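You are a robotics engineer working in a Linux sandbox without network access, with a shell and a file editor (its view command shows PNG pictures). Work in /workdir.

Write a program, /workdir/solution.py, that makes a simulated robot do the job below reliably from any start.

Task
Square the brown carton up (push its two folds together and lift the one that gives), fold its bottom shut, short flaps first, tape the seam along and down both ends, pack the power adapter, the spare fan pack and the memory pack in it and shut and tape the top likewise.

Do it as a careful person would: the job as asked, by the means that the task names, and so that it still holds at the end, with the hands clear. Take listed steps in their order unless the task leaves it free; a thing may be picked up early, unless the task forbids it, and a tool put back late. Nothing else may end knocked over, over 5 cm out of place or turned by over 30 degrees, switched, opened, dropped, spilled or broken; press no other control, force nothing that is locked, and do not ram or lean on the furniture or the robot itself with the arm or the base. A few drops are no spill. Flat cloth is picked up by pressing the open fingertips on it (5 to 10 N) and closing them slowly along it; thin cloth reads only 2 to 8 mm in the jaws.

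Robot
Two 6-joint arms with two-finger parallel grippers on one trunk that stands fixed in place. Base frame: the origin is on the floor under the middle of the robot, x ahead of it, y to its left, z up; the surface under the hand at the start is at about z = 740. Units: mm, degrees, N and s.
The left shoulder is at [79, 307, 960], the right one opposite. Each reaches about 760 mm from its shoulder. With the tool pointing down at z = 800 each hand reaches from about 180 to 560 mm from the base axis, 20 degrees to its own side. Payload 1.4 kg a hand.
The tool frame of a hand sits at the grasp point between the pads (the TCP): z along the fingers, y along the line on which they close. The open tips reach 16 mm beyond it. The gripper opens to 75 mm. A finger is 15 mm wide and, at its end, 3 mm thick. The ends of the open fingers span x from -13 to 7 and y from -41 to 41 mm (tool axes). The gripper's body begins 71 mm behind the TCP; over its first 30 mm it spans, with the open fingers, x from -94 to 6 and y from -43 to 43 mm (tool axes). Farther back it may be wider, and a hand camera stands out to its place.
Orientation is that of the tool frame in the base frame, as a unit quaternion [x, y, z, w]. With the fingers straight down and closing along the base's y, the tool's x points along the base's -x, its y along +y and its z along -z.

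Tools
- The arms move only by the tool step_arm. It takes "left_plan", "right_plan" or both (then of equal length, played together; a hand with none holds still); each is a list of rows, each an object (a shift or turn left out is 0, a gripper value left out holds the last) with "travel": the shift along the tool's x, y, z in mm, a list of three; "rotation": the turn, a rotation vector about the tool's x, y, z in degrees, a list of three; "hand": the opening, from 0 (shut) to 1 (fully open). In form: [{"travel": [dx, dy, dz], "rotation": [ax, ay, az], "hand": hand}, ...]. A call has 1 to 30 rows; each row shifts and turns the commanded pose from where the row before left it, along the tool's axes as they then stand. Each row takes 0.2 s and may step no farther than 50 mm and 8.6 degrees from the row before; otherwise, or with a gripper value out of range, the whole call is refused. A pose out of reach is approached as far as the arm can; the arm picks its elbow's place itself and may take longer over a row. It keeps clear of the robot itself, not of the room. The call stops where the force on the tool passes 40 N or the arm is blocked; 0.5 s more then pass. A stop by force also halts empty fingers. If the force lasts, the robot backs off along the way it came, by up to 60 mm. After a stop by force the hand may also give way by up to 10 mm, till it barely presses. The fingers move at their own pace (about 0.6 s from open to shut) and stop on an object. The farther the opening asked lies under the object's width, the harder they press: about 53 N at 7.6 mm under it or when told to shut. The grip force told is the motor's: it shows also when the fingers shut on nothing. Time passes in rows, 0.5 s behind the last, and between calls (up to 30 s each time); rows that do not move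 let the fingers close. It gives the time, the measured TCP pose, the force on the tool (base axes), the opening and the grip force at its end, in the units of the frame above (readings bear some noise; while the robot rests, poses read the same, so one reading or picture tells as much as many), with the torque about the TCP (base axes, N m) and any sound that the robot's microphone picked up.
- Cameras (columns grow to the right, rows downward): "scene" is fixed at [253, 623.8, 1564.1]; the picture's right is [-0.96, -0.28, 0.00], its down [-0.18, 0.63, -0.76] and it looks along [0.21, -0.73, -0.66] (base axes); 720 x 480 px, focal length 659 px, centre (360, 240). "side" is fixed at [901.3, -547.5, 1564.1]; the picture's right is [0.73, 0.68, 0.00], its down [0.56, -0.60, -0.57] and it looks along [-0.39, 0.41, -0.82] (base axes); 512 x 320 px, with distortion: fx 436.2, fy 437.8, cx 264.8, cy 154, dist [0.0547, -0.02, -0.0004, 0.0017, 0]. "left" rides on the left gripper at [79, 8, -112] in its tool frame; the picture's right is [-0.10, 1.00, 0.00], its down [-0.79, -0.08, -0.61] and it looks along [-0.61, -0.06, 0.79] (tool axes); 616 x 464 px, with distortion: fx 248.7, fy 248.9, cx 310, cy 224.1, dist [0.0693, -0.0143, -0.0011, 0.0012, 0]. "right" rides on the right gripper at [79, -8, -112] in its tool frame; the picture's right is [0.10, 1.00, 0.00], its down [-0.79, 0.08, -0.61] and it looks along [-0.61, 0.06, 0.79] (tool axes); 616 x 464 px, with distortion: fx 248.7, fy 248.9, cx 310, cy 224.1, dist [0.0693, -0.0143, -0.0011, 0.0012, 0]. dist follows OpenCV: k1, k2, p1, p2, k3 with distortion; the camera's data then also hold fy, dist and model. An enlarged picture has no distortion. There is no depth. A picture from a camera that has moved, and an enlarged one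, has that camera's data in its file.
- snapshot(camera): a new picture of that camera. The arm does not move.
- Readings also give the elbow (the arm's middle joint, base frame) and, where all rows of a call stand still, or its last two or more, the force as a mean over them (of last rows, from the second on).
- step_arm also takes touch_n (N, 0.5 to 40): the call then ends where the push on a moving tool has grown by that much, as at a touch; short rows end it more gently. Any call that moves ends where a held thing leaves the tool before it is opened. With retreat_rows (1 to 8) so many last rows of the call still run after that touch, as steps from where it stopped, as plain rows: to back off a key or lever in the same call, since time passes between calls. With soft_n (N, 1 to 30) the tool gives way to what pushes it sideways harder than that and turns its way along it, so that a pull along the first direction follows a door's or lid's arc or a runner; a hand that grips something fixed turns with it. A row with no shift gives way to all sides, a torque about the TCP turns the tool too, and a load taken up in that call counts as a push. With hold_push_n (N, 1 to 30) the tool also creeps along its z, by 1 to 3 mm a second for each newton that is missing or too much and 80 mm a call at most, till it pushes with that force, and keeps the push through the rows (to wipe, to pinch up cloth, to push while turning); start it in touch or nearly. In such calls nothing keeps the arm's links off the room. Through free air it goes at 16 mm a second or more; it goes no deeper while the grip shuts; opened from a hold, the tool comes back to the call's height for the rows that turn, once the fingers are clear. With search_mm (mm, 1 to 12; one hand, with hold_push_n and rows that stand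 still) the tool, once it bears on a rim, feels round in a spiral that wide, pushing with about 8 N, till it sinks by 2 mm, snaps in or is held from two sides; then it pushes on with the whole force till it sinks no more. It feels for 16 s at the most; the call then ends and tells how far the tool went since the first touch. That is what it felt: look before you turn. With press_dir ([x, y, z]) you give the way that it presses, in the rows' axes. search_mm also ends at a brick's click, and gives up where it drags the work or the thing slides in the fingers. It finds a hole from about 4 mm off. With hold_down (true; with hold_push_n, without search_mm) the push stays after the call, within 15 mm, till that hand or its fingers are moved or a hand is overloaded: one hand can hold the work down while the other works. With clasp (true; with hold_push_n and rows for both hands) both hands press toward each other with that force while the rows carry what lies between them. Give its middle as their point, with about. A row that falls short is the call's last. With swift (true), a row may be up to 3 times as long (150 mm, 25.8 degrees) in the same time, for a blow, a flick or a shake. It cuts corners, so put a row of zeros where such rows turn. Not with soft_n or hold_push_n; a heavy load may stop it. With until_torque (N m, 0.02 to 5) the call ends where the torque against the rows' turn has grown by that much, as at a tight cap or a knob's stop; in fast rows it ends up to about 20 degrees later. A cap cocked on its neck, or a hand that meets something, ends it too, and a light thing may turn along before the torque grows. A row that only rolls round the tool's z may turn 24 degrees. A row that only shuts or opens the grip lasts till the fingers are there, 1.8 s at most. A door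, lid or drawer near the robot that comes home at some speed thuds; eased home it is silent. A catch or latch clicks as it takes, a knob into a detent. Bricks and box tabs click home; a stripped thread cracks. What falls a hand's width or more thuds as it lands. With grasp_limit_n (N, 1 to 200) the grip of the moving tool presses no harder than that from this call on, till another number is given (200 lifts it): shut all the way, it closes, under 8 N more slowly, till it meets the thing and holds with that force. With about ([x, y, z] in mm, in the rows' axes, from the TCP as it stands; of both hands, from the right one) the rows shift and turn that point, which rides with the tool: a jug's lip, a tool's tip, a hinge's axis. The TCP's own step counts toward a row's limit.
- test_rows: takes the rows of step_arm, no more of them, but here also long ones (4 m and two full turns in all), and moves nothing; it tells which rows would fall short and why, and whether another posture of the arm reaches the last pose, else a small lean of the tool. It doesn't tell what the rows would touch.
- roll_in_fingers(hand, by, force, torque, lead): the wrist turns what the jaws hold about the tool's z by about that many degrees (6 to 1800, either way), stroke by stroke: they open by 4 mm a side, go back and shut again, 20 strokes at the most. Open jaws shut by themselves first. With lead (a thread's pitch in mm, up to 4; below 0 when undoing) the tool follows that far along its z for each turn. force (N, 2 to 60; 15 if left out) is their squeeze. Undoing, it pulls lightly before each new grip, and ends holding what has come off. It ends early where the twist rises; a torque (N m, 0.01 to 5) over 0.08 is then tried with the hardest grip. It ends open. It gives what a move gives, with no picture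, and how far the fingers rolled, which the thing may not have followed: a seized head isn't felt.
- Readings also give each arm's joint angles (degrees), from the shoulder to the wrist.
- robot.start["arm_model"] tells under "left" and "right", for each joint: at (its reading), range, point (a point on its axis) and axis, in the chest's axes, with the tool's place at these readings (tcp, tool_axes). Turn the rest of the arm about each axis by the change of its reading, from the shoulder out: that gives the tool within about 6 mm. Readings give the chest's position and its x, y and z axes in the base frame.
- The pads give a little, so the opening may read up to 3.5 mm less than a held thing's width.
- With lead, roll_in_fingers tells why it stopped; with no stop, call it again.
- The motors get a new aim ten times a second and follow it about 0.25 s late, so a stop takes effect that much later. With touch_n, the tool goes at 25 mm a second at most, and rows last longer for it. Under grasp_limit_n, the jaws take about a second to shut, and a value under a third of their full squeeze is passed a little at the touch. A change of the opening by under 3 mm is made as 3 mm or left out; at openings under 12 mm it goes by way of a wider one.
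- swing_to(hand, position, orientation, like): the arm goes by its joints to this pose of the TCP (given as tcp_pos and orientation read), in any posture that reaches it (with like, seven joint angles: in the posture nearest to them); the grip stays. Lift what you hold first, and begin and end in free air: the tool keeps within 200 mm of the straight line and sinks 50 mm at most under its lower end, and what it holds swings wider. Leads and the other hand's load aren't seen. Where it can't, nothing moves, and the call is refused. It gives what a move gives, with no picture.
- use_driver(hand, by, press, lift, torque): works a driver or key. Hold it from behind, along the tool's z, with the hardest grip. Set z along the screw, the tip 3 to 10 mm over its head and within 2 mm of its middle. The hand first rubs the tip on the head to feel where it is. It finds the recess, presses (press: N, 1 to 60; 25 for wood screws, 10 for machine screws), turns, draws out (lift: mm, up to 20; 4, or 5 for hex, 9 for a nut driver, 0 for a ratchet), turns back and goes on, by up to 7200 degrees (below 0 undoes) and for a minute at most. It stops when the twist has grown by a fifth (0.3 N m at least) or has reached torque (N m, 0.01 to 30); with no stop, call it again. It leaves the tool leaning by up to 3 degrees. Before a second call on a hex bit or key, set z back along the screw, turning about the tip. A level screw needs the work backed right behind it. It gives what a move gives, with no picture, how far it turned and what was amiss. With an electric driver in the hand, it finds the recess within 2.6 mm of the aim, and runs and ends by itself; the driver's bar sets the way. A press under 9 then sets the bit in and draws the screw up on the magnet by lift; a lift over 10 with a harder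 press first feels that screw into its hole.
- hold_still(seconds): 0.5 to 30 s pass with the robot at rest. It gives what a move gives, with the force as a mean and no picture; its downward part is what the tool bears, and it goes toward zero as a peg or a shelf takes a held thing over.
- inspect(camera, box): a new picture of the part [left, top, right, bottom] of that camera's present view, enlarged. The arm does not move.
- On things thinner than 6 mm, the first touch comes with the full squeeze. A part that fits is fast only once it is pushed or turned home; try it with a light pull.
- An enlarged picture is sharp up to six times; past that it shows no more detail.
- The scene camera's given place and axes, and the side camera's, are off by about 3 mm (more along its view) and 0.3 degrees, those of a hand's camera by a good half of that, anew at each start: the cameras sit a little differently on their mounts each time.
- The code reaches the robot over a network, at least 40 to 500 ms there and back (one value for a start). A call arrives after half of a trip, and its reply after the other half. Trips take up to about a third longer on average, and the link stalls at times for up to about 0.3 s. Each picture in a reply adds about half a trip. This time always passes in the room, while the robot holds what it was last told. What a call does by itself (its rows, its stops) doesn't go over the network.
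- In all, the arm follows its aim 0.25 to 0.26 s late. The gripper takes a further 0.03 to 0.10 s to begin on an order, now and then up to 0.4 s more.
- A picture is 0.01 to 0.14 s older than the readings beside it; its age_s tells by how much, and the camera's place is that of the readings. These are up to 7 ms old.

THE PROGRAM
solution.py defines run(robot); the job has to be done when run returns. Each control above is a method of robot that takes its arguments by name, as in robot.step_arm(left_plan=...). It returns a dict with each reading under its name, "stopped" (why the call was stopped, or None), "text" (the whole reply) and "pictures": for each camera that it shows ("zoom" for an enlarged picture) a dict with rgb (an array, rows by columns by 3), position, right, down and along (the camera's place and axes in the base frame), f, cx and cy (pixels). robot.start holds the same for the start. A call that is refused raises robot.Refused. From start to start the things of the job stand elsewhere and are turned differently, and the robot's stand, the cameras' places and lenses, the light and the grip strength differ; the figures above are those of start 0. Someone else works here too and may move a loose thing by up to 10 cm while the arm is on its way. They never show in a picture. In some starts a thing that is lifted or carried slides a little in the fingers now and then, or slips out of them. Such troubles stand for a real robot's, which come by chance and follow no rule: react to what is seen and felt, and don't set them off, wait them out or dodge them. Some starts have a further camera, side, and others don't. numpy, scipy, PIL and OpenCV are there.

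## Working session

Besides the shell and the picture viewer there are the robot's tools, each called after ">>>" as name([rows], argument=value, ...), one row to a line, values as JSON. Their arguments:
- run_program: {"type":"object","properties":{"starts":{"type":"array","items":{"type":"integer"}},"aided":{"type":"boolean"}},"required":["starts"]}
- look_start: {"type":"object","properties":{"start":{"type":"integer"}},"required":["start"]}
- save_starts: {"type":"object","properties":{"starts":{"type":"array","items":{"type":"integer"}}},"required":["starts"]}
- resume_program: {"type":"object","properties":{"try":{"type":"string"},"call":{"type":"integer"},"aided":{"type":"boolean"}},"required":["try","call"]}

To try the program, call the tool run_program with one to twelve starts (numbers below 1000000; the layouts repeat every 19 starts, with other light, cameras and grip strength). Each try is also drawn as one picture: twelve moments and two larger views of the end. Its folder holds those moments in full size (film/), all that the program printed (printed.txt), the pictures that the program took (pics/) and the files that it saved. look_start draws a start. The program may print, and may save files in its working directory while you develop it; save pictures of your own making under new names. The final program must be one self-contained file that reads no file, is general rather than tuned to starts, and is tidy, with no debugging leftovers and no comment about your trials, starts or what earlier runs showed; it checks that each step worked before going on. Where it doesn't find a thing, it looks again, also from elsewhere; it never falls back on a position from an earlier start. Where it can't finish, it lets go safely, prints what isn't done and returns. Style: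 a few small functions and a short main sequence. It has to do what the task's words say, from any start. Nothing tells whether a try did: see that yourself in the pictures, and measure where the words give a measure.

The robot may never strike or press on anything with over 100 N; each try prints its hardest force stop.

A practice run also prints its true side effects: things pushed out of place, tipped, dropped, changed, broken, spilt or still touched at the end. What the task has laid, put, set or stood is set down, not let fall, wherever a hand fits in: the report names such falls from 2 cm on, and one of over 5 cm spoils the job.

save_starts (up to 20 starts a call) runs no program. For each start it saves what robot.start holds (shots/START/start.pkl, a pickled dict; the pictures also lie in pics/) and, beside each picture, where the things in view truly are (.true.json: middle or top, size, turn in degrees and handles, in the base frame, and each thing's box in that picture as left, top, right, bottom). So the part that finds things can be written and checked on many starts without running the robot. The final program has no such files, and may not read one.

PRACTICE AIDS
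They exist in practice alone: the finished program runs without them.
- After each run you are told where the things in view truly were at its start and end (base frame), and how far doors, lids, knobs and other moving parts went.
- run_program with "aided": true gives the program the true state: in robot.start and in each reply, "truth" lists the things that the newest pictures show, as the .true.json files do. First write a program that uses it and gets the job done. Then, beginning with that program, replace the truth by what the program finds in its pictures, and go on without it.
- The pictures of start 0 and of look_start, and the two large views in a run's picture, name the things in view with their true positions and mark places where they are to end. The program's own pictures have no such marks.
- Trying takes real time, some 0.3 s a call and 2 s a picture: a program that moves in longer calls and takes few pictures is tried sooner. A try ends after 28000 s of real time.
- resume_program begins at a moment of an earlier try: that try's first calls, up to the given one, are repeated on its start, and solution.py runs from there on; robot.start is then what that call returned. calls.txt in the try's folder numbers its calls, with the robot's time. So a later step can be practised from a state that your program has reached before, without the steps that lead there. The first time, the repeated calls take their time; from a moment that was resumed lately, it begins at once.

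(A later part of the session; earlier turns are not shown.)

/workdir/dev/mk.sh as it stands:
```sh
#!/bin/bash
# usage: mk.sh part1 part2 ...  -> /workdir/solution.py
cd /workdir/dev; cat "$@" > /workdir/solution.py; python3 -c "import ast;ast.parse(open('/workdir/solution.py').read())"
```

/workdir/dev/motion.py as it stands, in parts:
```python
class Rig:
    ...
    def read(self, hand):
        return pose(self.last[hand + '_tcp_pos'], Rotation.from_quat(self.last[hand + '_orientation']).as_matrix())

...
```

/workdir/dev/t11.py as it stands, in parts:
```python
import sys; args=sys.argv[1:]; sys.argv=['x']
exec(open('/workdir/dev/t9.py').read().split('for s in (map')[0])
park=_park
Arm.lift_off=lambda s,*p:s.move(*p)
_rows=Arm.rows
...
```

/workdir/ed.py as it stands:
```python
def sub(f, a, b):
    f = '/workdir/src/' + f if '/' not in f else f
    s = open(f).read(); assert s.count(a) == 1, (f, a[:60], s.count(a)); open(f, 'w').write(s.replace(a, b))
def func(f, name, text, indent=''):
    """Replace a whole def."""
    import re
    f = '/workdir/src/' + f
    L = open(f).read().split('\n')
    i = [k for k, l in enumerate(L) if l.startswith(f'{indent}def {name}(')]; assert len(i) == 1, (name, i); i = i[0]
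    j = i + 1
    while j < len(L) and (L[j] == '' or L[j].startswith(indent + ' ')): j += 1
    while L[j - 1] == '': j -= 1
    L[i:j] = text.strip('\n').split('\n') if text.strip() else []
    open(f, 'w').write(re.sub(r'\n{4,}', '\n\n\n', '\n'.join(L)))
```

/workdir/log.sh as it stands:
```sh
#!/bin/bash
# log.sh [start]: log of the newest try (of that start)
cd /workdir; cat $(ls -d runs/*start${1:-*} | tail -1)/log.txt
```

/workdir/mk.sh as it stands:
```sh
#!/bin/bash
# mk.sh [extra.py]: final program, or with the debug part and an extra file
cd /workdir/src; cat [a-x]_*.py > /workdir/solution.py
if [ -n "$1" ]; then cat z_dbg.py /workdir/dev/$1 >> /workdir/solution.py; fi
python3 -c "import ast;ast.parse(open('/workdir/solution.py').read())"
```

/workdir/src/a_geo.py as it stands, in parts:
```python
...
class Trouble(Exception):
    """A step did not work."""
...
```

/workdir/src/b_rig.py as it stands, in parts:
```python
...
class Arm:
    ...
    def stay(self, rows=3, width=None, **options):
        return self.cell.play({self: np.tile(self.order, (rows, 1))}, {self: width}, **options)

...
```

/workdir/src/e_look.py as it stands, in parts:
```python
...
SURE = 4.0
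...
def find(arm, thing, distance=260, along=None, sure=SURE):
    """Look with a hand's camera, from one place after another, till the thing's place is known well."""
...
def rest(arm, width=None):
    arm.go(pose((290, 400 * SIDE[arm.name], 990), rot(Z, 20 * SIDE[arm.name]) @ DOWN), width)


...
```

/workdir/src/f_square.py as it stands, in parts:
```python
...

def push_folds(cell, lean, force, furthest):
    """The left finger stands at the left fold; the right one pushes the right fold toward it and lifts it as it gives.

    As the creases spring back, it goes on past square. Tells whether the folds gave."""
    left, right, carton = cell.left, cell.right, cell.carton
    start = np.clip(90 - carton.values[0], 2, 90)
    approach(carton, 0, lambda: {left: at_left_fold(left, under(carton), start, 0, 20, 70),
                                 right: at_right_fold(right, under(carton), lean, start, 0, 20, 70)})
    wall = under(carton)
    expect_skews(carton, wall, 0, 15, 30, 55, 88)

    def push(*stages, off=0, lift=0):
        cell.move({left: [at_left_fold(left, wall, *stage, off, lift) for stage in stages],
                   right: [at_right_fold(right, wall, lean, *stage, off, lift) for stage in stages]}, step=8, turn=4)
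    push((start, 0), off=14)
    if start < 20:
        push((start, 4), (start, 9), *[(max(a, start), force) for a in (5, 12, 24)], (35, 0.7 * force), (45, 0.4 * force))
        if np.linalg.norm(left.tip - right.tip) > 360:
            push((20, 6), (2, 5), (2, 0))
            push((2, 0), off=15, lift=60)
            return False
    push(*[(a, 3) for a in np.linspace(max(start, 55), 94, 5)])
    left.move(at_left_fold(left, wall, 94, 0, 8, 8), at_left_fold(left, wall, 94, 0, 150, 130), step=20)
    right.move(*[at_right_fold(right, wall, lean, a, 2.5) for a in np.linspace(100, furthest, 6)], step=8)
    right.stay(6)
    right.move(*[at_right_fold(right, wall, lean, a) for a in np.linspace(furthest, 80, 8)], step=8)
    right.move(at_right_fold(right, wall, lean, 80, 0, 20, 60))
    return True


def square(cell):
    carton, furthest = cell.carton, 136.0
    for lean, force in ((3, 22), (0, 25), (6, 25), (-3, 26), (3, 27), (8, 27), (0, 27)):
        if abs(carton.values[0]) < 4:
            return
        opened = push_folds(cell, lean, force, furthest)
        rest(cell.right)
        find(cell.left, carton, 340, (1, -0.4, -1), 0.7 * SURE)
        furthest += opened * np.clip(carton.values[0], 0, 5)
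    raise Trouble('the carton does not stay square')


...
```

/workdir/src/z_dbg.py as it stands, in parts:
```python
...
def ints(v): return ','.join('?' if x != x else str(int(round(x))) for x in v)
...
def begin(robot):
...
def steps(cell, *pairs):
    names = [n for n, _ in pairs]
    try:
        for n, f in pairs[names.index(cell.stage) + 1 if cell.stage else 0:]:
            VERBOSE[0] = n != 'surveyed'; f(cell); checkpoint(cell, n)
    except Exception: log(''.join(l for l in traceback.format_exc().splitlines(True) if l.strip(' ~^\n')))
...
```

>>> resume_program(try="066_start9", call=45, aided=true)

```text
start 9: the program ran to its end; ended at 266 s after 77 calls; force stops 0; side effects: none; picture: runs/068_start9/film.png
truly, at the start (base frame, mm): brown carton middle [526.0, -183.0, 750.0], turned -90.0 degrees; power adapter middle [690.0, -16.0, 763.0], turned -9.0 degrees; brown carton inside top [486.0, -183.0, 826.0], turned -90.0 degrees; spare fan pack middle [429.0, -16.0, 761.0], turned -115.0 degrees; memory pack middle [677.0, 125.0, 758.0], turned -95.0 degrees; brown carton left bottom flap middle [446.0, -148.0, 756.0], turned to 0.0 degrees (shut 90.0, open 0.0); brown carton front bottom flap middle [442.0, -183.0, 750.0], turned to 0.0 degrees (shut 90.0, open 0.0); brown carton back bottom flap middle [443.0, -333.0, 759.0], turned to 0.0 degrees (shut 90.0, open 0.0); brown carton left wall middle [526.0, -148.0, 756.0], turned to 2.0 degrees (shut 90.0, open 0.0); brown carton right bottom flap middle [447.0, -368.0, 752.0], turned to -0.0 degrees (shut 90.0, open 0.0); brown carton back wall middle [526.0, -333.0, 759.0], turned to 178.0 degrees (shut 90.0, open 0.0); grey work board middle [556.0, -258.0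, 744.0], turned -90.0 degrees; brown carton right wall middle [526.0, -368.0, 752.0], turned to 2.0 degrees (shut 90.0, open 0.0); brown carton left top flap middle [606.0, -148.0, 756.0], turned to 0.0 degrees (shut 90.0, open 0.0); brown carton front top flap middle [610.0, -183.0, 750.0], turned to 0.0 degrees (shut 90.0, open 0.0); brown carton back top flap middle [610.0, -333.0, 759.0], turned to 0.0 degrees (shut 90.0, open 0.0)
truly, at the end (base frame, mm): brown carton middle [530.0, -118.0, 750.0], turned -91.0 degrees; power adapter middle [690.0, -16.0, 763.0], turned -9.0 degrees; brown carton inside top [490.0, -117.0, 826.0], turned -91.0 degrees; spare fan pack middle [432.0, 126.0, 761.0], turned -115.0 degrees; memory pack middle [677.0, 125.0, 758.0], turned -95.0 degrees; brown carton back bottom flap middle [446.0, -109.0, 903.0], turned to 0.0 degrees (shut 90.0, open 0.0); brown carton back wall middle [530.0, -111.0, 903.0], turned to 87.4 degrees (shut 90.0, open 0.0); brown carton left bottom flap middle [453.0, -1.0, 827.0], turned to 0.0 degrees (shut 90.0, open 0.0); brown carton back top flap middle [614.0, -113.0, 903.0], turned to 0.0 degrees (shut 90.0, open 0.0); brown carton left wall middle [533.0, -3.0, 827.0], turned to 92.6 degrees (shut 90.0, open 0.0); brown carton left top flap middle [612.0, -5.0, 827.0], turned to 0.0 degrees (shut 90.0, open 0.0); brown carton right bottom flap middle [447.0, -225.0, 826.0], turned to 0.0 degrees (shut 90.0, open 0.0); brown carton right wall middle [527.0, -227.0, 827.0], turned to 92.6 degrees (shut 90.0, open 0.0); brown carton front bottom flap middle [446.0, -116.0, 750.0], turned to 0.0 degrees (shut 90.0, open 0.0); brown carton right top flap middle [607.0, -228.0, 826.0], turned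 to 0.0 degrees (shut 90.0, open 0.0); brown carton front top flap middle [614.0, -120.0, 750.0], turned to 0.0 degrees (shut 90.0, open 0.0)
truly, parts that move: brown carton left bottom flap turns from 90 (shut) to 0 (open) degrees: 0 at the start, 0 to 0 on the way, 0 at the end; brown carton front bottom flap turns from 90 (shut) to 0 (open) degrees: 0 at the start, 0 to 0 on the way, 0 at the end; brown carton back bottom flap turns from 90 (shut) to 0 (open) degrees: 0 at the start, 0 to 0 on the way, 0 at the end; brown carton left wall turns from 90 (shut) to 0 (open) degrees: 2 at the start, 2 to 135 on the way, 92.6 at the end; brown carton right bottom flap turns from 90 (shut) to 0 (open) degrees: -0 at the start, -0 to -0 on the way, 0 at the end; brown carton back wall turns from 90 (shut) to 0 (open) degrees: 178 at the start, 45 to 178 on the way, 87.4 at the end; brown carton right wall turns from 90 (shut) to 0 (open) degrees: 2 at the start, 2 to 135 on the way, 92.6 at the end; brown carton left top flap turns from 90 (shut) to 0 (open) degrees: 0 at the start, 0 to 0 on the way, 0 at the end
```

```bash
cd /workdir && for s in 12 9; do echo == $s; ./log.sh $s | grep -v '^see' | cut -c1-170 | head -60; done
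```

```text
== 12
RESUMED /workdir/runs/066_start12/cp_room.pkl
[54] l 209,5,12 F0,-3,0 r -207,-2,7 F0,-1,0 | 420,-248,753 y90 t0 88,0,0,0,0
[56] l 183,8,16 F6,-9,-1 r -187,1,8 F-13,1,-2 | 430,-232,801 y92 t14 88,0,0,0,0
[57] l 185,7,15 F3,-5,0 r -197,4,8 F0,1,0 | 421,-240,753 y89 t1 88,0,0,0,0
[58] l 202,-37,21 F-1,1,0 r -212,-53,6 F1,0,0 | 421,-240,753 y89 t0 88,0,0,0,0
RESULT 128 err -1,-2,2,0 T 88,0,0,0,0 E 88,1,0,0,0
[72] l 210,5,13 F1,-3,2 r -207,1,6 F0,-1,1 | 421,-240,753 y89 t0 88,0,0,0,0
[74] l 162,55,13 F8,-9,-1 r -171,-44,9 F-7,-4,1 | 423,-209,803 y88 t0 46,0,0,0,0
[75] l 109,81,13 F6,-7,0 r -120,-72,8 F-3,-10,1 | 426,-156,828 y89 t1 0,0,0,0,0
[76] l 257,-36,18 F-1,1,-1 | 426,-157,827 y89 t0 0,0,0,0,0
[77] r -85,-37,7 F-2,-1,2 | 428,-90,804 y88 t0 -45,0,0,0,0
[78] r -85,-37,7 F-2,0,0 | 428,-90,804 y88 t0 -45,0,0,0,0
[79] r -162,-62,6 F2,-1,-3 | 426,-151,826 y88 t0 6,0,0,0,0
[80] r -180,-129,6 F-1,2,1 | 426,-151,826 y88 t0 6,0,0,0,0
RESULT 133 err 0,-4,-1,0 T 6,0,0,0,0 E 6,0,0,0,1
[94] l 140,78,13 F2,-4,2 r -144,-74,6 F0,0,1 | 426,-151,826 y88 t0 6,0,0,0,0
[95] l 90,74,10 F3,-5,1 r -119,-45,2 F0,-1,-3 | 427,-117,822 y88 t0 -21,0,0,0,0
[96] l 239,-41,18 F0,1,0 | 427,-117,822 y88 t0 -21,0,0,0,0
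[97] r -80,-40,5 F-6,-4,3 | 430,-75,804 y87 t0 -45,0,0,0,0
[98] r -80,-40,5 F-3,-2,0 | 430,-75,804 y87 t0 -45,0,0,0,0
[99] r -165,-61,2 F1,-1,-1 | 427,-127,827 y87 t0 -1,0,0,0,0
[100] r -181,-128,1 F0,1,0 | 427,-127,827 y87 t0 -1,0,0,0,0
RESULT 138 err 0,-3,-1,0 T -1,0,0,0,0 E -1,0,1,0,0
[114] l 131,79,13 F2,-5,3 r -138,-76,6 F-1,0,1 | 427,-127,827 y87 t0 -1,0,0,0,0
[115] l 90,74,10 F3,-3,1 r -118,-46,3 F-2,1,1 | 429,-102,822 y87 t0 -21,0,0,0,0
[116] l 239,-42,16 F-1,1,2 | 429,-102,822 y87 t0 -21,0,0,0,0
[117] r -78,-41,2 F-5,-8,1 | 429,-65,804 y84 t0 -45,1,0,0,0
[118] r -78,-42,2 F-5,-6,1 | 429,-65,804 y84 t0 -45,1,0,0,0
[119] r -163,-60,-3 F1,1,0 | 424,-113,827 y84 t0 -2,1,0,?,0
[120] r -180,-128,-6 F0,1,1 | 424,-113,827 y84 t0 -2,1,0,?,0
RESULT 143 err 0,-5,0,0 T -2,1,0,0,0 E -2,1,0,0,0
CHECKPOINT square 125 t 282.4
== 9
RESUMED /workdir/runs/066_start9/cp_room.pkl
[51] l 210,1,7 F2,-3,2 r -204,0,2 F0,0,0 | 526,-258,753 y90 t0 88,0,0,0,0
[53] l 163,51,4 F6,-7,-3 r -164,-46,1 F-7,-3,3 | 525,-232,804 y89 t0 46,0,0,0,0
[54] l 108,77,4 F3,-4,-1 r -114,-72,2 F-2,-10,-1 | 527,-176,828 y90 t1 -2,0,0,0,0
[55] l 261,-32,10 F0,2,0 | 527,-176,827 y90 t0 -2,0,0,0,0
[56] r -89,-36,4 F3,-1,-5 | 529,-109,809 y88 t0 -40,0,0,0,0
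[57] r -89,-36,4 F0,-1,-2 | 529,-109,809 y88 t0 -40,0,0,0,0
[58] r -148,-64,-1 F1,-1,3 | 527,-180,823 y88 t0 18,0,0,0,0
[59] r -167,-128,1 F-1,1,3 | 527,-180,823 y88 t0 18,0,0,0,0
RESULT 128 err 3,-2,1,0 T 18,0,0,0,0 E 18,0,1,0,1
[73] l 157,72,7 F1,-4,3 r -155,-65,1 F0,1,2 | 527,-180,823 y88 t0 18,0,0,0,0
[74] l 89,70,2 F2,-3,-1 r -119,-44,5 F-2,-1,2 | 529,-131,822 y88 t0 -20,0,0,0,0
[75] l 241,-37,10 F0,0,3 | 529,-130,822 y88 t0 -21,0,0,0,0
[76] r -78,-40,1 F-5,-1,5 | 528,-93,804 y88 t0 -45,0,0,0,0
[77] r -78,-40,1 F-3,-2,1 | 528,-93,804 y88 t0 -45,0,0,0,0
[78] r -155,-64,-3 F-1,1,0 | 527,-148,827 y88 t0 2,0,0,0,0
[79] r -171,-127,-3 F0,0,0 | 527,-148,827 y88 t0 2,0,0,0,0
RESULT 133 err 3,-1,0,0 T 2,0,0,0,0 E 1,0,1,0,0
[93] l 134,76,5 F1,-3,1 r -133,-74,2 F-1,-1,2 | 527,-148,827 y88 t0 2,0,0,0,0
[94] l 91,71,3 F3,-5,-1 r -114,-42,3 F-1,0,3 | 528,-120,822 y88 t0 -20,0,0,0,0
[95] l 240,-38,7 F-1,0,5 | 528,-120,822 y88 t0 -20,0,0,0,0
[96] r -77,-38,5 F-5,-3,3 | 530,-81,804 y88 t0 -45,0,0,0,0
[97] r -77,-38,4 F-3,-3,2 | 530,-81,804 y88 t0 -45,0,0,0,0
[98] r -161,-58,4 F1,-1,-1 | 528,-132,827 y88 t0 -2,0,0,0,0
[99] r -175,-126,4 F1,2,1 | 528,-132,827 y88 t0 -2,0,0,0,0
RESULT 138 err 4,-2,0,0 T -2,0,0,0,0 E -2,0,1,0,1
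[113] l 130,76,4 F4,-7,4 r -135,-75,2 F0,0,2 | 528,-132,827 y88 t0 -2,0,0,0,0
[114] l 90,70,0 F3,-3,1 r -118,-41,6 F-3,1,2 | 529,-106,821 y88 t0 -22,0,0,0,0
[115] l 240,-36,8 F0,1,1 | 529,-106,821 y88 t0 -22,0,0,0,0
[116] r -78,-38,7 F-5,-6,4 | 531,-65,804 y89 t0 -45,0,0,0,0
[117] r -78,-38,7 F-5,-6,2 | 531,-65,804 y89 t0 -45,0,0,0,0
[118] r -166,-60,4 F2,1,-4 | 530,-115,827 y89 t0 -3,0,0,0,0
[119] r -182,-127,4 F1,0,-1 | 530,-115,827 y89 t0 -3,0,0,0,0
RESULT 143 err 3,-2,0,-1 T -3,0,0,0,0 E -3,0,0,0,0
CHECKPOINT square 122 t 266.2
```

```bash
cd /workdir && cat > /tmp/e.py <<'EOF'
exec(open('/workdir/ed.py').read())
sub('f_square.py','def push_folds(cell, lean, force, furthest):','def push_folds(cell, lean, force):')
sub('f_square.py','it goes on past square. Tells whether the folds gave."""','it goes on well past square."""')
sub('f_square.py','            return False\n','            return\n')
sub('f_square.py','np.linspace(100, furthest, 6)], step=8)\n    right.stay(6)','np.linspace(100, 138, 6)], step=8)\n    right.stay(15)')
sub('f_square.py','np.linspace(furthest, 80, 8)','np.linspace(138, 80, 8)')
sub('f_square.py','80, 0, 20, 60))\n    return True\n','80, 0, 20, 60))\n')
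func('f_square.py','square','''
def square(cell):
    for lean, force in ((3, 22), (0, 24), (3, 24), (6, 25), (-3, 26), (3, 27), (8, 27), (0, 27)):
        if abs(cell.carton.values[0]) < 4:
            return
        push_folds(cell, lean, force)
        rest(cell.right)
        find(cell.left, cell.carton, 340, (1, -0.4, -1), 0.7 * SURE)
    raise Trouble('the carton does not stay square')
''')
sub('dev/t11.py'.replace('dev/','/workdir/dev/'),'park=_park','park=_park\ndef ints(v): return ",".join(str(int(round(x))) for x in v)')
EOF
python3 /tmp/e.py
cat > dev/x2.py <<'EOF'
def run(robot):
    steps(begin(robot), ('surveyed', survey), ('room', make_room), ('square', square), ('standing', stand_up), ('shut', shut_flaps))
EOF
./mk.sh x2.py; python3 dev/t11.py 15 0
```

```text
15
left 10,-56,47 -6 141,285,210,123 other 9 (own ball 54/58, their 54/86)
left 10,-56,47 -5 141,285,210,123 other 9 (own ball 54/58, their 54/86)
right 115,-2,58 -29 167,195,15,276 other -14 (own ball 54/86, their 53/58)
right 136,-1,44 -31 153,170,-5,283 other -16 (own ball 56/86, their 53/58)
right 133,-1,28 -21 138,120,-21,279 other -1 (own ball 56/86, their 53/58)
right 122,0,28 -20 138,121,-20,275 other 69 (own ball 27/86, their 53/58)
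right 122,0,3 -18 113,97,-18,264 other 71 (own ball 27/86, their 53/58)
right 122,0,-22 -19 88,73,-19,254 other 80 (own ball 43/86, their 31/58)
right 123,0,-22 -16 86,77,-17,253 other 40 (own ball 56/86, their 53/58)
right 123,0,-22 4 85,111,4,253 other 22 (own ball 56/86, their 54/58)
right 160,-1,-20 -2 88,129,17,257 other 13 (own ball 54/86, their 53/58)
0
left 10,-56,47 -28 134,282,214,179 other -13 (own ball 54/58, their 54/86)
left 10,-56,47 -15 134,282,228,179 other -1 (own ball 54/58, their 54/86)
right 115,-2,58 -37 167,203,30,335 other -22 (own ball 54/86, their 53/58)
right 136,-1,44 -51 153,177,14,342 other -37 (own ball 56/86, their 53/58)
right 133,-1,28 -35 138,125,-5,338 other -20 (own ball 56/86, their 53/58)
right 122,-1,28 -3 138,125,-4,334 other 47 (own ball 27/86, their 53/58)
right 122,-1,3 -1 113,101,-1,323 other 49 (own ball 27/86, their 53/58)
right 122,-1,-22 -1 88,77,-1,313 other 66 (own ball 27/86, their 53/58)
right 123,-1,-22 1 86,82,1,312 other 28 (own ball 27/86, their 53/58)
right 123,-1,-22 -8 85,119,23,312 other 7 (own ball 56/86, their 54/58)
right 160,-2,-20 -21 88,139,33,316 other -6 (own ball 56/86, their 54/58)
left 30,-110,110 -4 150,295,231,182 other 11 (own ball 54/58, their 56/86)
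```

>>> run_program(starts=[0,12,17,9], aided=true)

```text
start 0: the program ran to its end; ended at 336 s after 143 calls; force stops 0; side effects: none; picture: runs/069_start0/film.png
truly, at the start (base frame, mm): brown carton middle [474.0, -205.0, 750.0], turned -90.0 degrees; power adapter middle [619.0, -30.0, 763.0], turned -39.0 degrees; brown carton inside top [434.0, -205.0, 826.0], turned -90.0 degrees; spare fan pack middle [492.0, 3.0, 761.0], turned -49.0 degrees; memory pack middle [507.0, 146.0, 758.0], turned -27.0 degrees; brown carton back bottom flap middle [391.0, -355.0, 759.0], turned to 0.0 degrees (shut 90.0, open 0.0); brown carton front bottom flap middle [390.0, -205.0, 750.0], turned to 0.0 degrees (shut 90.0, open 0.0); brown carton left bottom flap middle [394.0, -170.0, 756.0], turned to 0.0 degrees (shut 90.0, open 0.0); brown carton back wall middle [474.0, -355.0, 759.0], turned to 178.0 degrees (shut 90.0, open 0.0); grey work board middle [504.0, -280.0, 744.0], turned -90.0 degrees; brown carton left wall middle [474.0, -170.0, 756.0], turned to 2.0 degrees (shut 90.0, open 0.0); brown carton back top flap middle [558.0, -355.0, 759.0], turned to 0.0 degrees (shut 90.0, open 0.0); brown carton front top flap middle [558.0, -205.0, 750.0], turned to 0.0 degrees (shut 90.0, open 0.0); brown carton left top flap middle [554.0, -170.0, 756.0], turned to 0.0 degrees (shut 90.0, open 0.0); red tape gun middle [501.0, -589.0, 777.0], turned 6.0 degrees
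truly, at the end (base frame, mm): brown carton middle [374.0, -158.0, 869.0], turned -57.0 degrees; power adapter middle [606.0, 51.0, 763.0], turned -112.0 degrees; brown carton inside top [438.0, -117.0, 909.0], turned -57.0 degrees; spare fan pack middle [383.0, 80.0, 761.0], turned -64.0 degrees; memory pack middle [507.0, 146.0, 758.0], turned -27.0 degrees; brown carton left bottom flap middle [398.0, -56.0, 909.0], turned to 92.9 degrees (shut 90.0, open 0.0); brown carton back bottom flap middle [484.0, -89.0, 946.0], turned to 36.8 degrees (shut 90.0, open 0.0); brown carton left wall middle [378.0, -23.0, 869.0], turned to 89.5 degrees (shut 90.0, open 0.0); brown carton front bottom flap middle [398.0, -143.0, 940.0], turned to 49.3 degrees (shut 90.0, open 0.0); brown carton back wall middle [504.0, -76.0, 869.0], turned to 90.5 degrees (shut 90.0, open 0.0); brown carton right bottom flap middle [479.0, -179.0, 914.0], turned to 86.5 degrees (shut 90.0, open 0.0); brown carton right wall middle [499.0, -211.0, 869.0], turned to 89.5 degrees (shut 90.0, open 0.0); brown carton left top flap middle [378.0, -23.0, 790.0], turned to 0.0 degrees (shut 90.0, open 0.0); brown carton back top flap middle [504.0, -76.0, 786.0], turned to -0.8 degrees (shut 90.0, open 0.0); brown carton front top flap middle [375.0, -158.0, 786.0], turned to 2.1 degrees (shut 90.0, open 0.0); brown carton right top flap middle [499.0, -211.0, 790.0], turned to -0.0 degrees (shut 90.0, open 0.0)
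truly, parts that move: brown carton back bottom flap turns from 90 (shut) to 0 (open) degrees: 0 at the start, -13.8 to 70.8 on the way, 36.8 at the end; brown carton front bottom flap turns from 90 (shut) to 0 (open) degrees: 0 at the start, -3.3 to 90.5 on the way, 49.3 at the end; brown carton left bottom flap turns from 90 (shut) to 0 (open) degrees: 0 at the start, 0 to 170.8 on the way, 92.9 at the end; brown carton back wall turns from 90 (shut) to 0 (open) degrees: 178 at the start, 45 to 178 on the way, 90.5 at the end; brown carton left wall turns from 90 (shut) to 0 (open) degrees: 2 at the start, 2 to 135 on the way, 89.5 at the end; brown carton back top flap turns from 90 (shut) to 0 (open) degrees: 0 at the start, -1 to 2.5 on the way, -0.8 at the end; brown carton front top flap turns from 90 (shut) to 0 (open) degrees: 0 at the start, -1 to 4.1 on the way, 2.1 at the end; brown carton left top flap turns from 90 (shut) to 0 (open) degrees: 0 at the start, 0 to 0 on the way, 0 at the end

start 12: the program ran to its end; ended at 342 s after 148 calls; force stops 0; side effects: none; picture: runs/069_start12/film.png
truly, at the start (base frame, mm): brown carton middle [420.0, -173.0, 750.0], turned -90.0 degrees; power adapter middle [542.0, 14.0, 763.0], turned -87.0 degrees; brown carton inside top [380.0, -173.0, 826.0], turned -90.0 degrees; spare fan pack middle [433.0, 142.0, 761.0], turned 56.0 degrees; memory pack middle [590.0, 101.0, 758.0], turned -62.0 degrees; brown carton back bottom flap middle [335.0, -323.0, 759.0], turned to 0.0 degrees (shut 90.0, open 0.0); brown carton front bottom flap middle [336.0, -173.0, 750.0], turned to 0.0 degrees (shut 90.0, open 0.0); brown carton left bottom flap middle [340.0, -138.0, 756.0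], turned to 0.0 degrees (shut 90.0, open 0.0); brown carton right bottom flap middle [339.0, -358.0, 752.0], turned to -0.0 degrees (shut 90.0, open 0.0); brown carton back wall middle [419.0, -323.0, 759.0], turned to 178.0 degrees (shut 90.0, open 0.0); brown carton left wall middle [420.0, -138.0, 756.0], turned to 2.0 degrees (shut 90.0, open 0.0); grey work board middle [449.0, -248.0, 744.0], turned -90.0 degrees; brown carton right wall middle [419.0, -358.0, 752.0], turned to 2.0 degrees (shut 90.0, open 0.0); brown carton back top flap middle [503.0, -323.0, 759.0], turned to 0.0 degrees (shut 90.0, open 0.0); brown carton front top flap middle [503.0, -173.0, 750.0], turned to 0.0 degrees (shut 90.0, open 0.0); brown carton left top flap middle [500.0, -138.0, 756.0], turned to 0.0 degrees (shut 90.0, open 0.0)
truly, at the end (base frame, mm): brown carton middle [339.0, -168.0, 869.0], turned -58.0 degrees; power adapter middle [323.0, 59.0, 763.0], turned -72.0 degrees; brown carton inside top [404.0, -128.0, 909.0], turned -58.0 degrees; spare fan pack middle [433.0, 142.0, 761.0], turned 56.0 degrees; memory pack middle [590.0, 101.0, 758.0], turned -62.0 degrees; brown carton left bottom flap middle [365.0, -66.0, 909.0], turned to 93.5 degrees (shut 90.0, open 0.0); brown carton back bottom flap middle [450.0, -100.0, 945.0], turned to 37.8 degrees (shut 90.0, open 0.0); brown carton left wall middle [345.0, -33.0, 869.0], turned to 89.4 degrees (shut 90.0, open 0.0); brown carton front bottom flap middle [363.0, -153.0, 940.0], turned to 49.5 degrees (shut 90.0, open 0.0); brown carton back wall middle [469.0, -88.0, 869.0], turned to 90.6 degrees (shut 90.0, open 0.0); brown carton right bottom flap middle [443.0, -190.0, 914.0], turned to 86.5 degrees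 (shut 90.0, open 0.0); brown carton left top flap middle [345.0, -33.0, 790.0], turned to 0.0 degrees (shut 90.0, open 0.0); brown carton right wall middle [463.0, -223.0, 869.0], turned to 89.4 degrees (shut 90.0, open 0.0); brown carton back top flap middle [470.0, -87.0, 786.0], turned to -0.8 degrees (shut 90.0, open 0.0); brown carton front top flap middle [340.0, -168.0, 786.0], turned to 2.2 degrees (shut 90.0, open 0.0); brown carton right top flap middle [463.0, -223.0, 790.0], turned to -0.0 degrees (shut 90.0, open 0.0)
truly, parts that move: brown carton back bottom flap turns from 90 (shut) to 0 (open) degrees: 0 at the start, -13.7 to 70.8 on the way, 37.8 at the end; brown carton front bottom flap turns from 90 (shut) to 0 (open) degrees: 0 at the start, 0 to 90.4 on the way, 49.5 at the end; brown carton left bottom flap turns from 90 (shut) to 0 (open) degrees: 0 at the start, 0 to 170.5 on the way, 93.5 at the end; brown carton right bottom flap turns from 90 (shut) to 0 (open) degrees: -0 at the start, -0 to 97.4 on the way, 86.5 at the end; brown carton back wall turns from 90 (shut) to 0 (open) degrees: 178 at the start, 45 to 178 on the way, 90.6 at the end; brown carton left wall turns from 90 (shut) to 0 (open) degrees: 2 at the start, 2 to 135 on the way, 89.4 at the end; brown carton right wall turns from 90 (shut) to 0 (open) degrees: 2 at the start, 2 to 135 on the way, 89.4 at the end; brown carton back top flap turns from 90 (shut) to 0 (open) degrees: 0 at the start, -0.9 to 3.9 on the way, -0.8 at the end

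start 17: the program ran to its end; ended at 200 s after 97 calls; force stops 0; side effects: parcel left is still touched; parcel left bottom is still touched; picture: runs/069_start17/film.png
truly, at the start (base frame, mm): brown carton middle [380.0, -155.0, 750.0], turned -90.0 degrees; power adapter middle [521.0, 80.0, 763.0], turned 72.0 degrees; brown carton inside top [340.0, -155.0, 826.0], turned -90.0 degrees; spare fan pack middle [333.0, 8.0, 761.0], turned -106.0 degrees; memory pack middle [347.0, 149.0, 758.0], turned 93.0 degrees; brown carton front bottom flap middle [296.0, -155.0, 750.0], turned to 0.0 degrees (shut 90.0, open 0.0); brown carton left bottom flap middle [300.0, -120.0, 756.0], turned to 0.0 degrees (shut 90.0, open 0.0); brown carton left wall middle [380.0, -120.0, 756.0], turned to 2.0 degrees (shut 90.0, open 0.0); brown carton back wall middle [380.0, -305.0, 759.0], turned to 178.0 degrees (shut 90.0, open 0.0); brown carton back bottom flap middle [296.0, -305.0, 759.0], turned to 0.0 degrees (shut 90.0, open 0.0); grey work board middle [410.0, -230.0, 744.0], turned -90.0 degrees; brown carton front top flap middle [464.0, -155.0, 750.0], turned to 0.0 degrees (shut 90.0, open 0.0); brown carton right bottom flap middle [300.0, -340.0, 752.0], turned to -0.0 degrees (shut 90.0, open 0.0); brown carton right wall middle [380.0, -340.0, 752.0], turned to 2.0 degrees (shut 90.0, open 0.0); brown carton left top flap middle [460.0, -120.0, 756.0], turned to 0.0 degrees (shut 90.0, open 0.0); brown carton back top flap middle [464.0, -305.0, 759.0], turned to 0.0 degrees (shut 90.0, open 0.0)
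truly, at the end (base frame, mm): brown carton middle [341.0, -177.0, 869.0], turned -59.0 degrees; power adapter middle [521.0, 80.0, 763.0], turned 72.0 degrees; brown carton inside top [407.0, -137.0, 909.0], turned -59.0 degrees; spare fan pack middle [334.0, 50.0, 761.0], turned -91.0 degrees; memory pack middle [347.0, 149.0, 758.0], turned 93.0 degrees; brown carton left bottom flap middle [353.0, -47.0, 873.0], turned to 172.0 degrees (shut 90.0, open 0.0); brown carton left wall middle [350.0, -42.0, 869.0], turned to 89.1 degrees (shut 90.0, open 0.0); brown carton left top flap middle [350.0, -42.0, 790.0], turned to 0.0 degrees (shut 90.0, open 0.0); brown carton front bottom flap middle [340.0, -177.0, 953.0], turned to -1.4 degrees (shut 90.0, open 0.0); brown carton back wall middle [474.0, -99.0, 869.0], turned to 90.9 degrees (shut 90.0, open 0.0); brown carton front top flap middle [342.0, -176.0, 786.0], turned to 0.7 degrees (shut 90.0, open 0.0); brown carton back bottom flap middle [474.0, -99.0, 953.0], turned to -0.0 degrees (shut 90.0, open 0.0); brown carton back top flap middle [473.0, -99.0, 786.0], turned to 1.1 degrees (shut 90.0, open 0.0); brown carton right wall middle [465.0, -234.0, 869.0], turned to 89.1 degrees (shut 90.0, open 0.0); brown carton right bottom flap middle [465.0, -234.0, 949.0], turned to -0.0 degrees (shut 90.0, open 0.0); grey work board middle [410.0, -230.0, 744.0], turned -90.0 degrees
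truly, parts that move: brown carton front bottom flap turns from 90 (shut) to 0 (open) degrees: 0 at the start, -3 to 0 on the way, -1.4 at the end; brown carton left bottom flap turns from 90 (shut) to 0 (open) degrees: 0 at the start, 0 to 172 on the way, 172 at the end; brown carton left wall turns from 90 (shut) to 0 (open) degrees: 2 at the start, 2 to 135 on the way, 89.1 at the end; brown carton back wall turns from 90 (shut) to 0 (open) degrees: 178 at the start, 45 to 178 on the way, 90.9 at the end; brown carton back bottom flap turns from 90 (shut) to 0 (open) degrees: 0 at the start, -13.1 to 0.6 on the way, -0 at the end; brown carton front top flap turns from 90 (shut) to 0 (open) degrees: 0 at the start, 0 to 2.1 on the way, 0.7 at the end; brown carton right bottom flap turns from 90 (shut) to 0 (open) degrees: -0 at the start, -0 to -0 on the way, -0 at the end; brown carton right wall turns from 90 (shut) to 0 (open) degrees: 2 at the start, 2 to 135 on the way, 89.1 at the end

start 9: the program ran to its end; ended at 261 s after 123 calls; force stops 0; side effects: none; picture: runs/069_start9/film.png
truly, at the start (base frame, mm): brown carton middle [526.0, -183.0, 750.0], turned -90.0 degrees; power adapter middle [690.0, -16.0, 763.0], turned -9.0 degrees; brown carton inside top [486.0, -183.0, 826.0], turned -90.0 degrees; spare fan pack middle [429.0, -16.0, 761.0], turned -115.0 degrees; memory pack middle [677.0, 125.0, 758.0], turned -95.0 degrees; brown carton left bottom flap middle [446.0, -148.0, 756.0], turned to 0.0 degrees (shut 90.0, open 0.0); brown carton front bottom flap middle [442.0, -183.0, 750.0], turned to 0.0 degrees (shut 90.0, open 0.0); brown carton back bottom flap middle [443.0, -333.0, 759.0], turned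 to 0.0 degrees (shut 90.0, open 0.0); brown carton left wall middle [526.0, -148.0, 756.0], turned to 2.0 degrees (shut 90.0, open 0.0); brown carton right bottom flap middle [447.0, -368.0, 752.0], turned to -0.0 degrees (shut 90.0, open 0.0); brown carton back wall middle [526.0, -333.0, 759.0], turned to 178.0 degrees (shut 90.0, open 0.0); grey work board middle [556.0, -258.0, 744.0], turned -90.0 degrees; brown carton right wall middle [526.0, -368.0, 752.0], turned to 2.0 degrees (shut 90.0, open 0.0); brown carton left top flap middle [606.0, -148.0, 756.0], turned to 0.0 degrees (shut 90.0, open 0.0); brown carton front top flap middle [610.0, -183.0, 750.0], turned to 0.0 degrees (shut 90.0, open 0.0); brown carton back top flap middle [610.0, -333.0, 759.0], turned to 0.0 degrees (shut 90.0, open 0.0)
truly, at the end (base frame, mm): brown carton middle [415.0, -122.0, 869.0], turned -56.0 degrees; power adapter middle [690.0, -16.0, 763.0], turned -9.0 degrees; brown carton inside top [478.0, -79.0, 909.0], turned -56.0 degrees; spare fan pack middle [432.0, 125.0, 761.0], turned -115.0 degrees; memory pack middle [677.0, 125.0, 758.0], turned -95.0 degrees; brown carton left bottom flap middle [437.0, -19.0, 911.0], turned to 90.3 degrees (shut 90.0, open 0.0); brown carton back bottom flap middle [524.0, -50.0, 946.0], turned to 36.1 degrees (shut 90.0, open 0.0); brown carton front bottom flap middle [438.0, -106.0, 940.0], turned to 48.5 degrees (shut 90.0, open 0.0); brown carton left wall middle [416.0, 13.0, 869.0], turned to 89.4 degrees (shut 90.0, open 0.0); brown carton back wall middle [542.0, -37.0, 869.0], turned to 90.6 degrees (shut 90.0, open 0.0); brown carton right bottom flap middle [520.0, -140.0, 914.0], turned to 86.3 degrees (shut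 90.0, open 0.0); brown carton left top flap middle [416.0, 13.0, 790.0], turned to 0.0 degrees (shut 90.0, open 0.0); brown carton right wall middle [542.0, -172.0, 869.0], turned to 89.4 degrees (shut 90.0, open 0.0); brown carton back top flap middle [543.0, -37.0, 786.0], turned to -0.7 degrees (shut 90.0, open 0.0); brown carton front top flap middle [416.0, -121.0, 786.0], turned to 2.2 degrees (shut 90.0, open 0.0); brown carton right top flap middle [541.0, -172.0, 790.0], turned to -0.0 degrees (shut 90.0, open 0.0)
truly, parts that move: brown carton left bottom flap turns from 90 (shut) to 0 (open) degrees: 0 at the start, 0 to 172 on the way, 90.3 at the end; brown carton front bottom flap turns from 90 (shut) to 0 (open) degrees: 0 at the start, -2.9 to 90.3 on the way, 48.5 at the end; brown carton back bottom flap turns from 90 (shut) to 0 (open) degrees: 0 at the start, -13.9 to 68.6 on the way, 36.1 at the end; brown carton left wall turns from 90 (shut) to 0 (open) degrees: 2 at the start, 2 to 135 on the way, 89.4 at the end; brown carton right bottom flap turns from 90 (shut) to 0 (open) degrees: -0 at the start, -0 to 97.3 on the way, 86.3 at the end; brown carton back wall turns from 90 (shut) to 0 (open) degrees: 178 at the start, 45 to 178 on the way, 90.6 at the end; brown carton right wall turns from 90 (shut) to 0 (open) degrees: 2 at the start, 2 to 135 on the way, 89.4 at the end; brown carton left top flap turns from 90 (shut) to 0 (open) degrees: 0 at the start, 0 to 0 on the way, 0 at the end
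```

```bash
cd /workdir && echo == 17; ./log.sh 17 | sed -n '/CHECKPOINT standing/,$p' | cut -c1-200 | tail -22; echo == 9;  ./log.sh 9 | sed -n '/CHECKPOINT square/,$p' | cut -c1-130; grep CHECK runs/069*/log.txt
```

```text
== 17
[94] r 128,19,106 F0,-1,1 w75 | 405,-138,869 y121 t0 2,26,0,-1,0
[95] r 99,18,5 F0,0,3 w75 | 405,-138,869 y121 t0 2,126,0,-1,0
[96] r 91,20,-1 F0,-4,3 w46 | 404,-135,869 y121 t0 2,134,0,-1,0
      [97] stopped in row 8 (right hand): the held thing left the tool; the commanded pose is now the measured one
[97] r 112,20,-2 F-1,-1,0 w9 | 407,-138,869 y121 t0 1,172,0,-1,0
Traceback (most recent call last):
  File "solution.py", line 1560, in steps
    VERBOSE[0] = n != 'surveyed'; f(cell); checkpoint(cell, n)
  File "solution.py", line 1179, in shut_flaps
    crease_left_flap(cell)
  File "solution.py", line 1158, in crease_left_flap
    arm.move(*[jaws(116 - width / 2, 3, 4)] * 4, step=4, width=width, grasp_limit_n=30)
  File "solution.py", line 310, in move
    return self.cell.move({self: poses}, widths={self: width}, **options)
  File "solution.py", line 792, in move
    return self.play({arm: arm.joints(np.array(path[1:])) for arm, path in paths.items()}, widths or {}, **options)
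  File "solution.py", line 1589, in play
    return _play(self, paths, widths, **options)
  File "solution.py", line 781, in play
    raise Trouble(f'a move was stopped: {self.last["stopped"] or "out of reach"}')
<run_path>.Trouble: a move was stopped: stopped in row 8 (right hand): the held thing left the tool; the commanded pose is now the measured one

== 9
CHECKPOINT square 64 t 134.6
see37 scene carton 0.96/128 d2.6 err 3,-1,0,0 T 2,0,0,0,0 E 2,0,1,0,0
see38 left carton 1.00/165 d2.2 err 3,-1,0,0 T 2,0,0,0,0 E 2,0,1,-1,0
[68] l -2,-80,84 F1,-1,1 w60 | 528,-156,827 y88 t0 2,0,0,0,0
[69] l -4,-90,86 F0,-1,0 w4 | 525,-157,830 y88 t4 3,0,0,0,-14
[70] l -3,-89,86 F0,0,0 w3 | 525,-157,831 y88 t5 3,0,0,0,-13
[72] l -5,-79,94 F6,3,-4 w3 | 484,-76,916 y121 t2 3,0,0,0,-2
[73] l -10,-79,93 F-3,-3,2 w3 | 485,-74,870 y121 t0 6,0,0,0,0
[74] l -10,-78,91 F0,0,1 w40 | 485,-74,869 y121 t0 6,0,0,0,0
[75] l 33,-76,151 F2,0,-1 w40 | 485,-74,869 y121 t0 6,0,0,0,0
see39 left carton 0.96/161 d2.8 err 5,-4,0,0 T 6,0,0,0,0 E 7,0,1,0,1
CHECKPOINT standing 77 t 160.9
see40 scene carton 0.98/192 d3.0 err 4,0,0,0 T 6,0,0,0,0 E 6,0,2,0,1
see41 right carton 0.98/215 d2.2 err 4,0,0,0 T 6,0,0,0,0 E 6,-1,2,0,1
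[82] r 131,10,105 F0,5,-2 | 485,-74,869 y121 t0 6,0,0,0,0
[83] r 83,11,68 F1,0,8 | 487,-78,869 y121 t0 6,50,0,-3,0
[84] r 115,6,156 F0,-2,1 | 489,-85,869 y122 t0 6,24,0,-2,0
see42 scene carton 0.98/184 d3.1 err 4,1,0,0 T 6,24,0,-2,0 E 5,24,2,-2,1
see43 right carton 0.98/129 d2.5 err 4,1,0,-1 T 6,24,0,-2,0 E 6,24,2,-2,1
see44 scene carton 0.98/183 d2.7 err 4,1,0,0 T 6,24,0,-2,0 E 5,24,2,-2,0
see45 right carton 0.98/207 d2.0 err 4,1,0,0 T 6,24,0,-2,0 E 6,24,1,-1,0
[91] r 128,18,108 F0,1,0 w75 | 489,-85,869 y122 t0 6,25,0,-2,0
[92] r 95,19,2 F-1,4,3 w75 | 488,-87,869 y120 t0 3,128,0,-2,0
[93] r 93,20,-4 F1,2,2 w46 | 487,-86,869 y119 t0 3,139,0,-2,0
[94] r 110,22,-6 F-1,2,2 w10 | 490,-88,869 y121 t0 1,172,0,-1,0
[95] r 98,22,5 F0,1,0 w75 | 490,-86,869 y121 t0 1,128,0,-1,0
[96] r 98,21,149 F0,-5,2 w75 | 489,-84,869 y120 t0 2,90,0,-1,0
see46 scene carton 0.99/179 d3.1 err 3,0,0,0 T 2,90,0,-1,0 E 2,90,1,-3,0
see47 right carton 0.95/202 d1.8 err 3,0,0,0 T 2,90,0,-1,0 E 2,91,0,-2,0
[100] r -132,14,107 F0,2,0 | 489,-84,869 y120 t0 2,90,0,-1,0
[101] r -65,12,47 F0,-3,5 | 487,-80,869 y121 t0 3,90,88,-1,0
[102] r -109,14,155 F0,-5,2 | 487,-80,869 y121 t0 3,90,44,-1,0
see48 left carton 0.93/138 d2.2 err 2,-5,0,0 T 3,90,44,-1,0 E 3,90,43,-1,0
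see49 scene carton 0.98/165 d2.9 err 3,-1,0,0 T 3,90,44,-1,0 E 2,90,43,-2,0
see50 right carton 0.97/263 d1.7 err 3,-1,0,0 T 3,90,44,-1,0 E 2,90,43,-2,0
[108] r -97,-21,113 F-1,-1,2 | 487,-80,869 y121 t0 3,90,44,-1,0
[109] r -62,-19,39 F0,6,3 | 487,-80,869 y121 t0 3,90,97,-1,0
[111] l 53,95,127 F-1,-1,1 | 487,-80,869 y121 t0 3,90,97,-1,0
[112] l 49,21,52 F0,-1,8 | 489,-79,869 y121 t0 2,90,97,90,0
[113] r -61,-23,152 F0,3,-2 | 488,-79,869 y121 t0 2,90,90,90,0
[114] l 96,40,151 F-1,0,1 | 488,-79,869 y121 t0 2,90,85,48,0
see51 right carton 0.98/175 d3.6 err 3,0,0,0 T 2,90,85,48,0 E 2,90,85,50,1
[118] l 48,-103,127 F0,0,0 | 488,-79,869 y121 t0 2,90,85,48,0
[120] l 53,-41,65 F3,-1,11 | 482,-86,869 y120 t0 0,90,88,54,69
[121] l 87,-56,152 F-1,-1,1 | 479,-80,869 y124 t0 1,90,86,48,36
see52 right carton 0.98/153 d3.4 err 4,2,0,0 T 1,90,86,48,36 E 1,90,85,52,38
CHECKPOINT shut 123 t 260.7
runs/069_start0/log.txt:CHECKPOINT surveyed 30 t 71.5
runs/069_start0/log.txt:CHECKPOINT room 60 t 129.0
runs/069_start0/log.txt:CHECKPOINT square 82 t 189.2
runs/069_start0/log.txt:CHECKPOINT standing 95 t 219.7
runs/069_start0/log.txt:CHECKPOINT shut 143 t 335.9
runs/069_start12/log.txt:CHECKPOINT surveyed 33 t 76.5
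runs/069_start12/log.txt:CHECKPOINT room 48 t 105.6
runs/069_start12/log.txt:CHECKPOINT square 88 t 201.4
runs/069_start12/log.txt:CHECKPOINT standing 101 t 230.1
runs/069_start12/log.txt:CHECKPOINT shut 148 t 341.3
runs/069_start17/log.txt:CHECKPOINT surveyed 30 t 60.4
runs/069_start17/log.txt:CHECKPOINT room 45 t 84.9
runs/069_start17/log.txt:CHECKPOINT square 67 t 138.9
runs/069_start17/log.txt:CHECKPOINT standing 80 t 168.3
runs/069_start9/log.txt:CHECKPOINT surveyed 30 t 56.6
runs/069_start9/log.txt:CHECKPOINT room 45 t 82.7
runs/069_start9/log.txt:CHECKPOINT square 64 t 134.6
runs/069_start9/log.txt:CHECKPOINT standing 77 t 160.9
runs/069_start9/log.txt:CHECKPOINT shut 123 t 260.7
```

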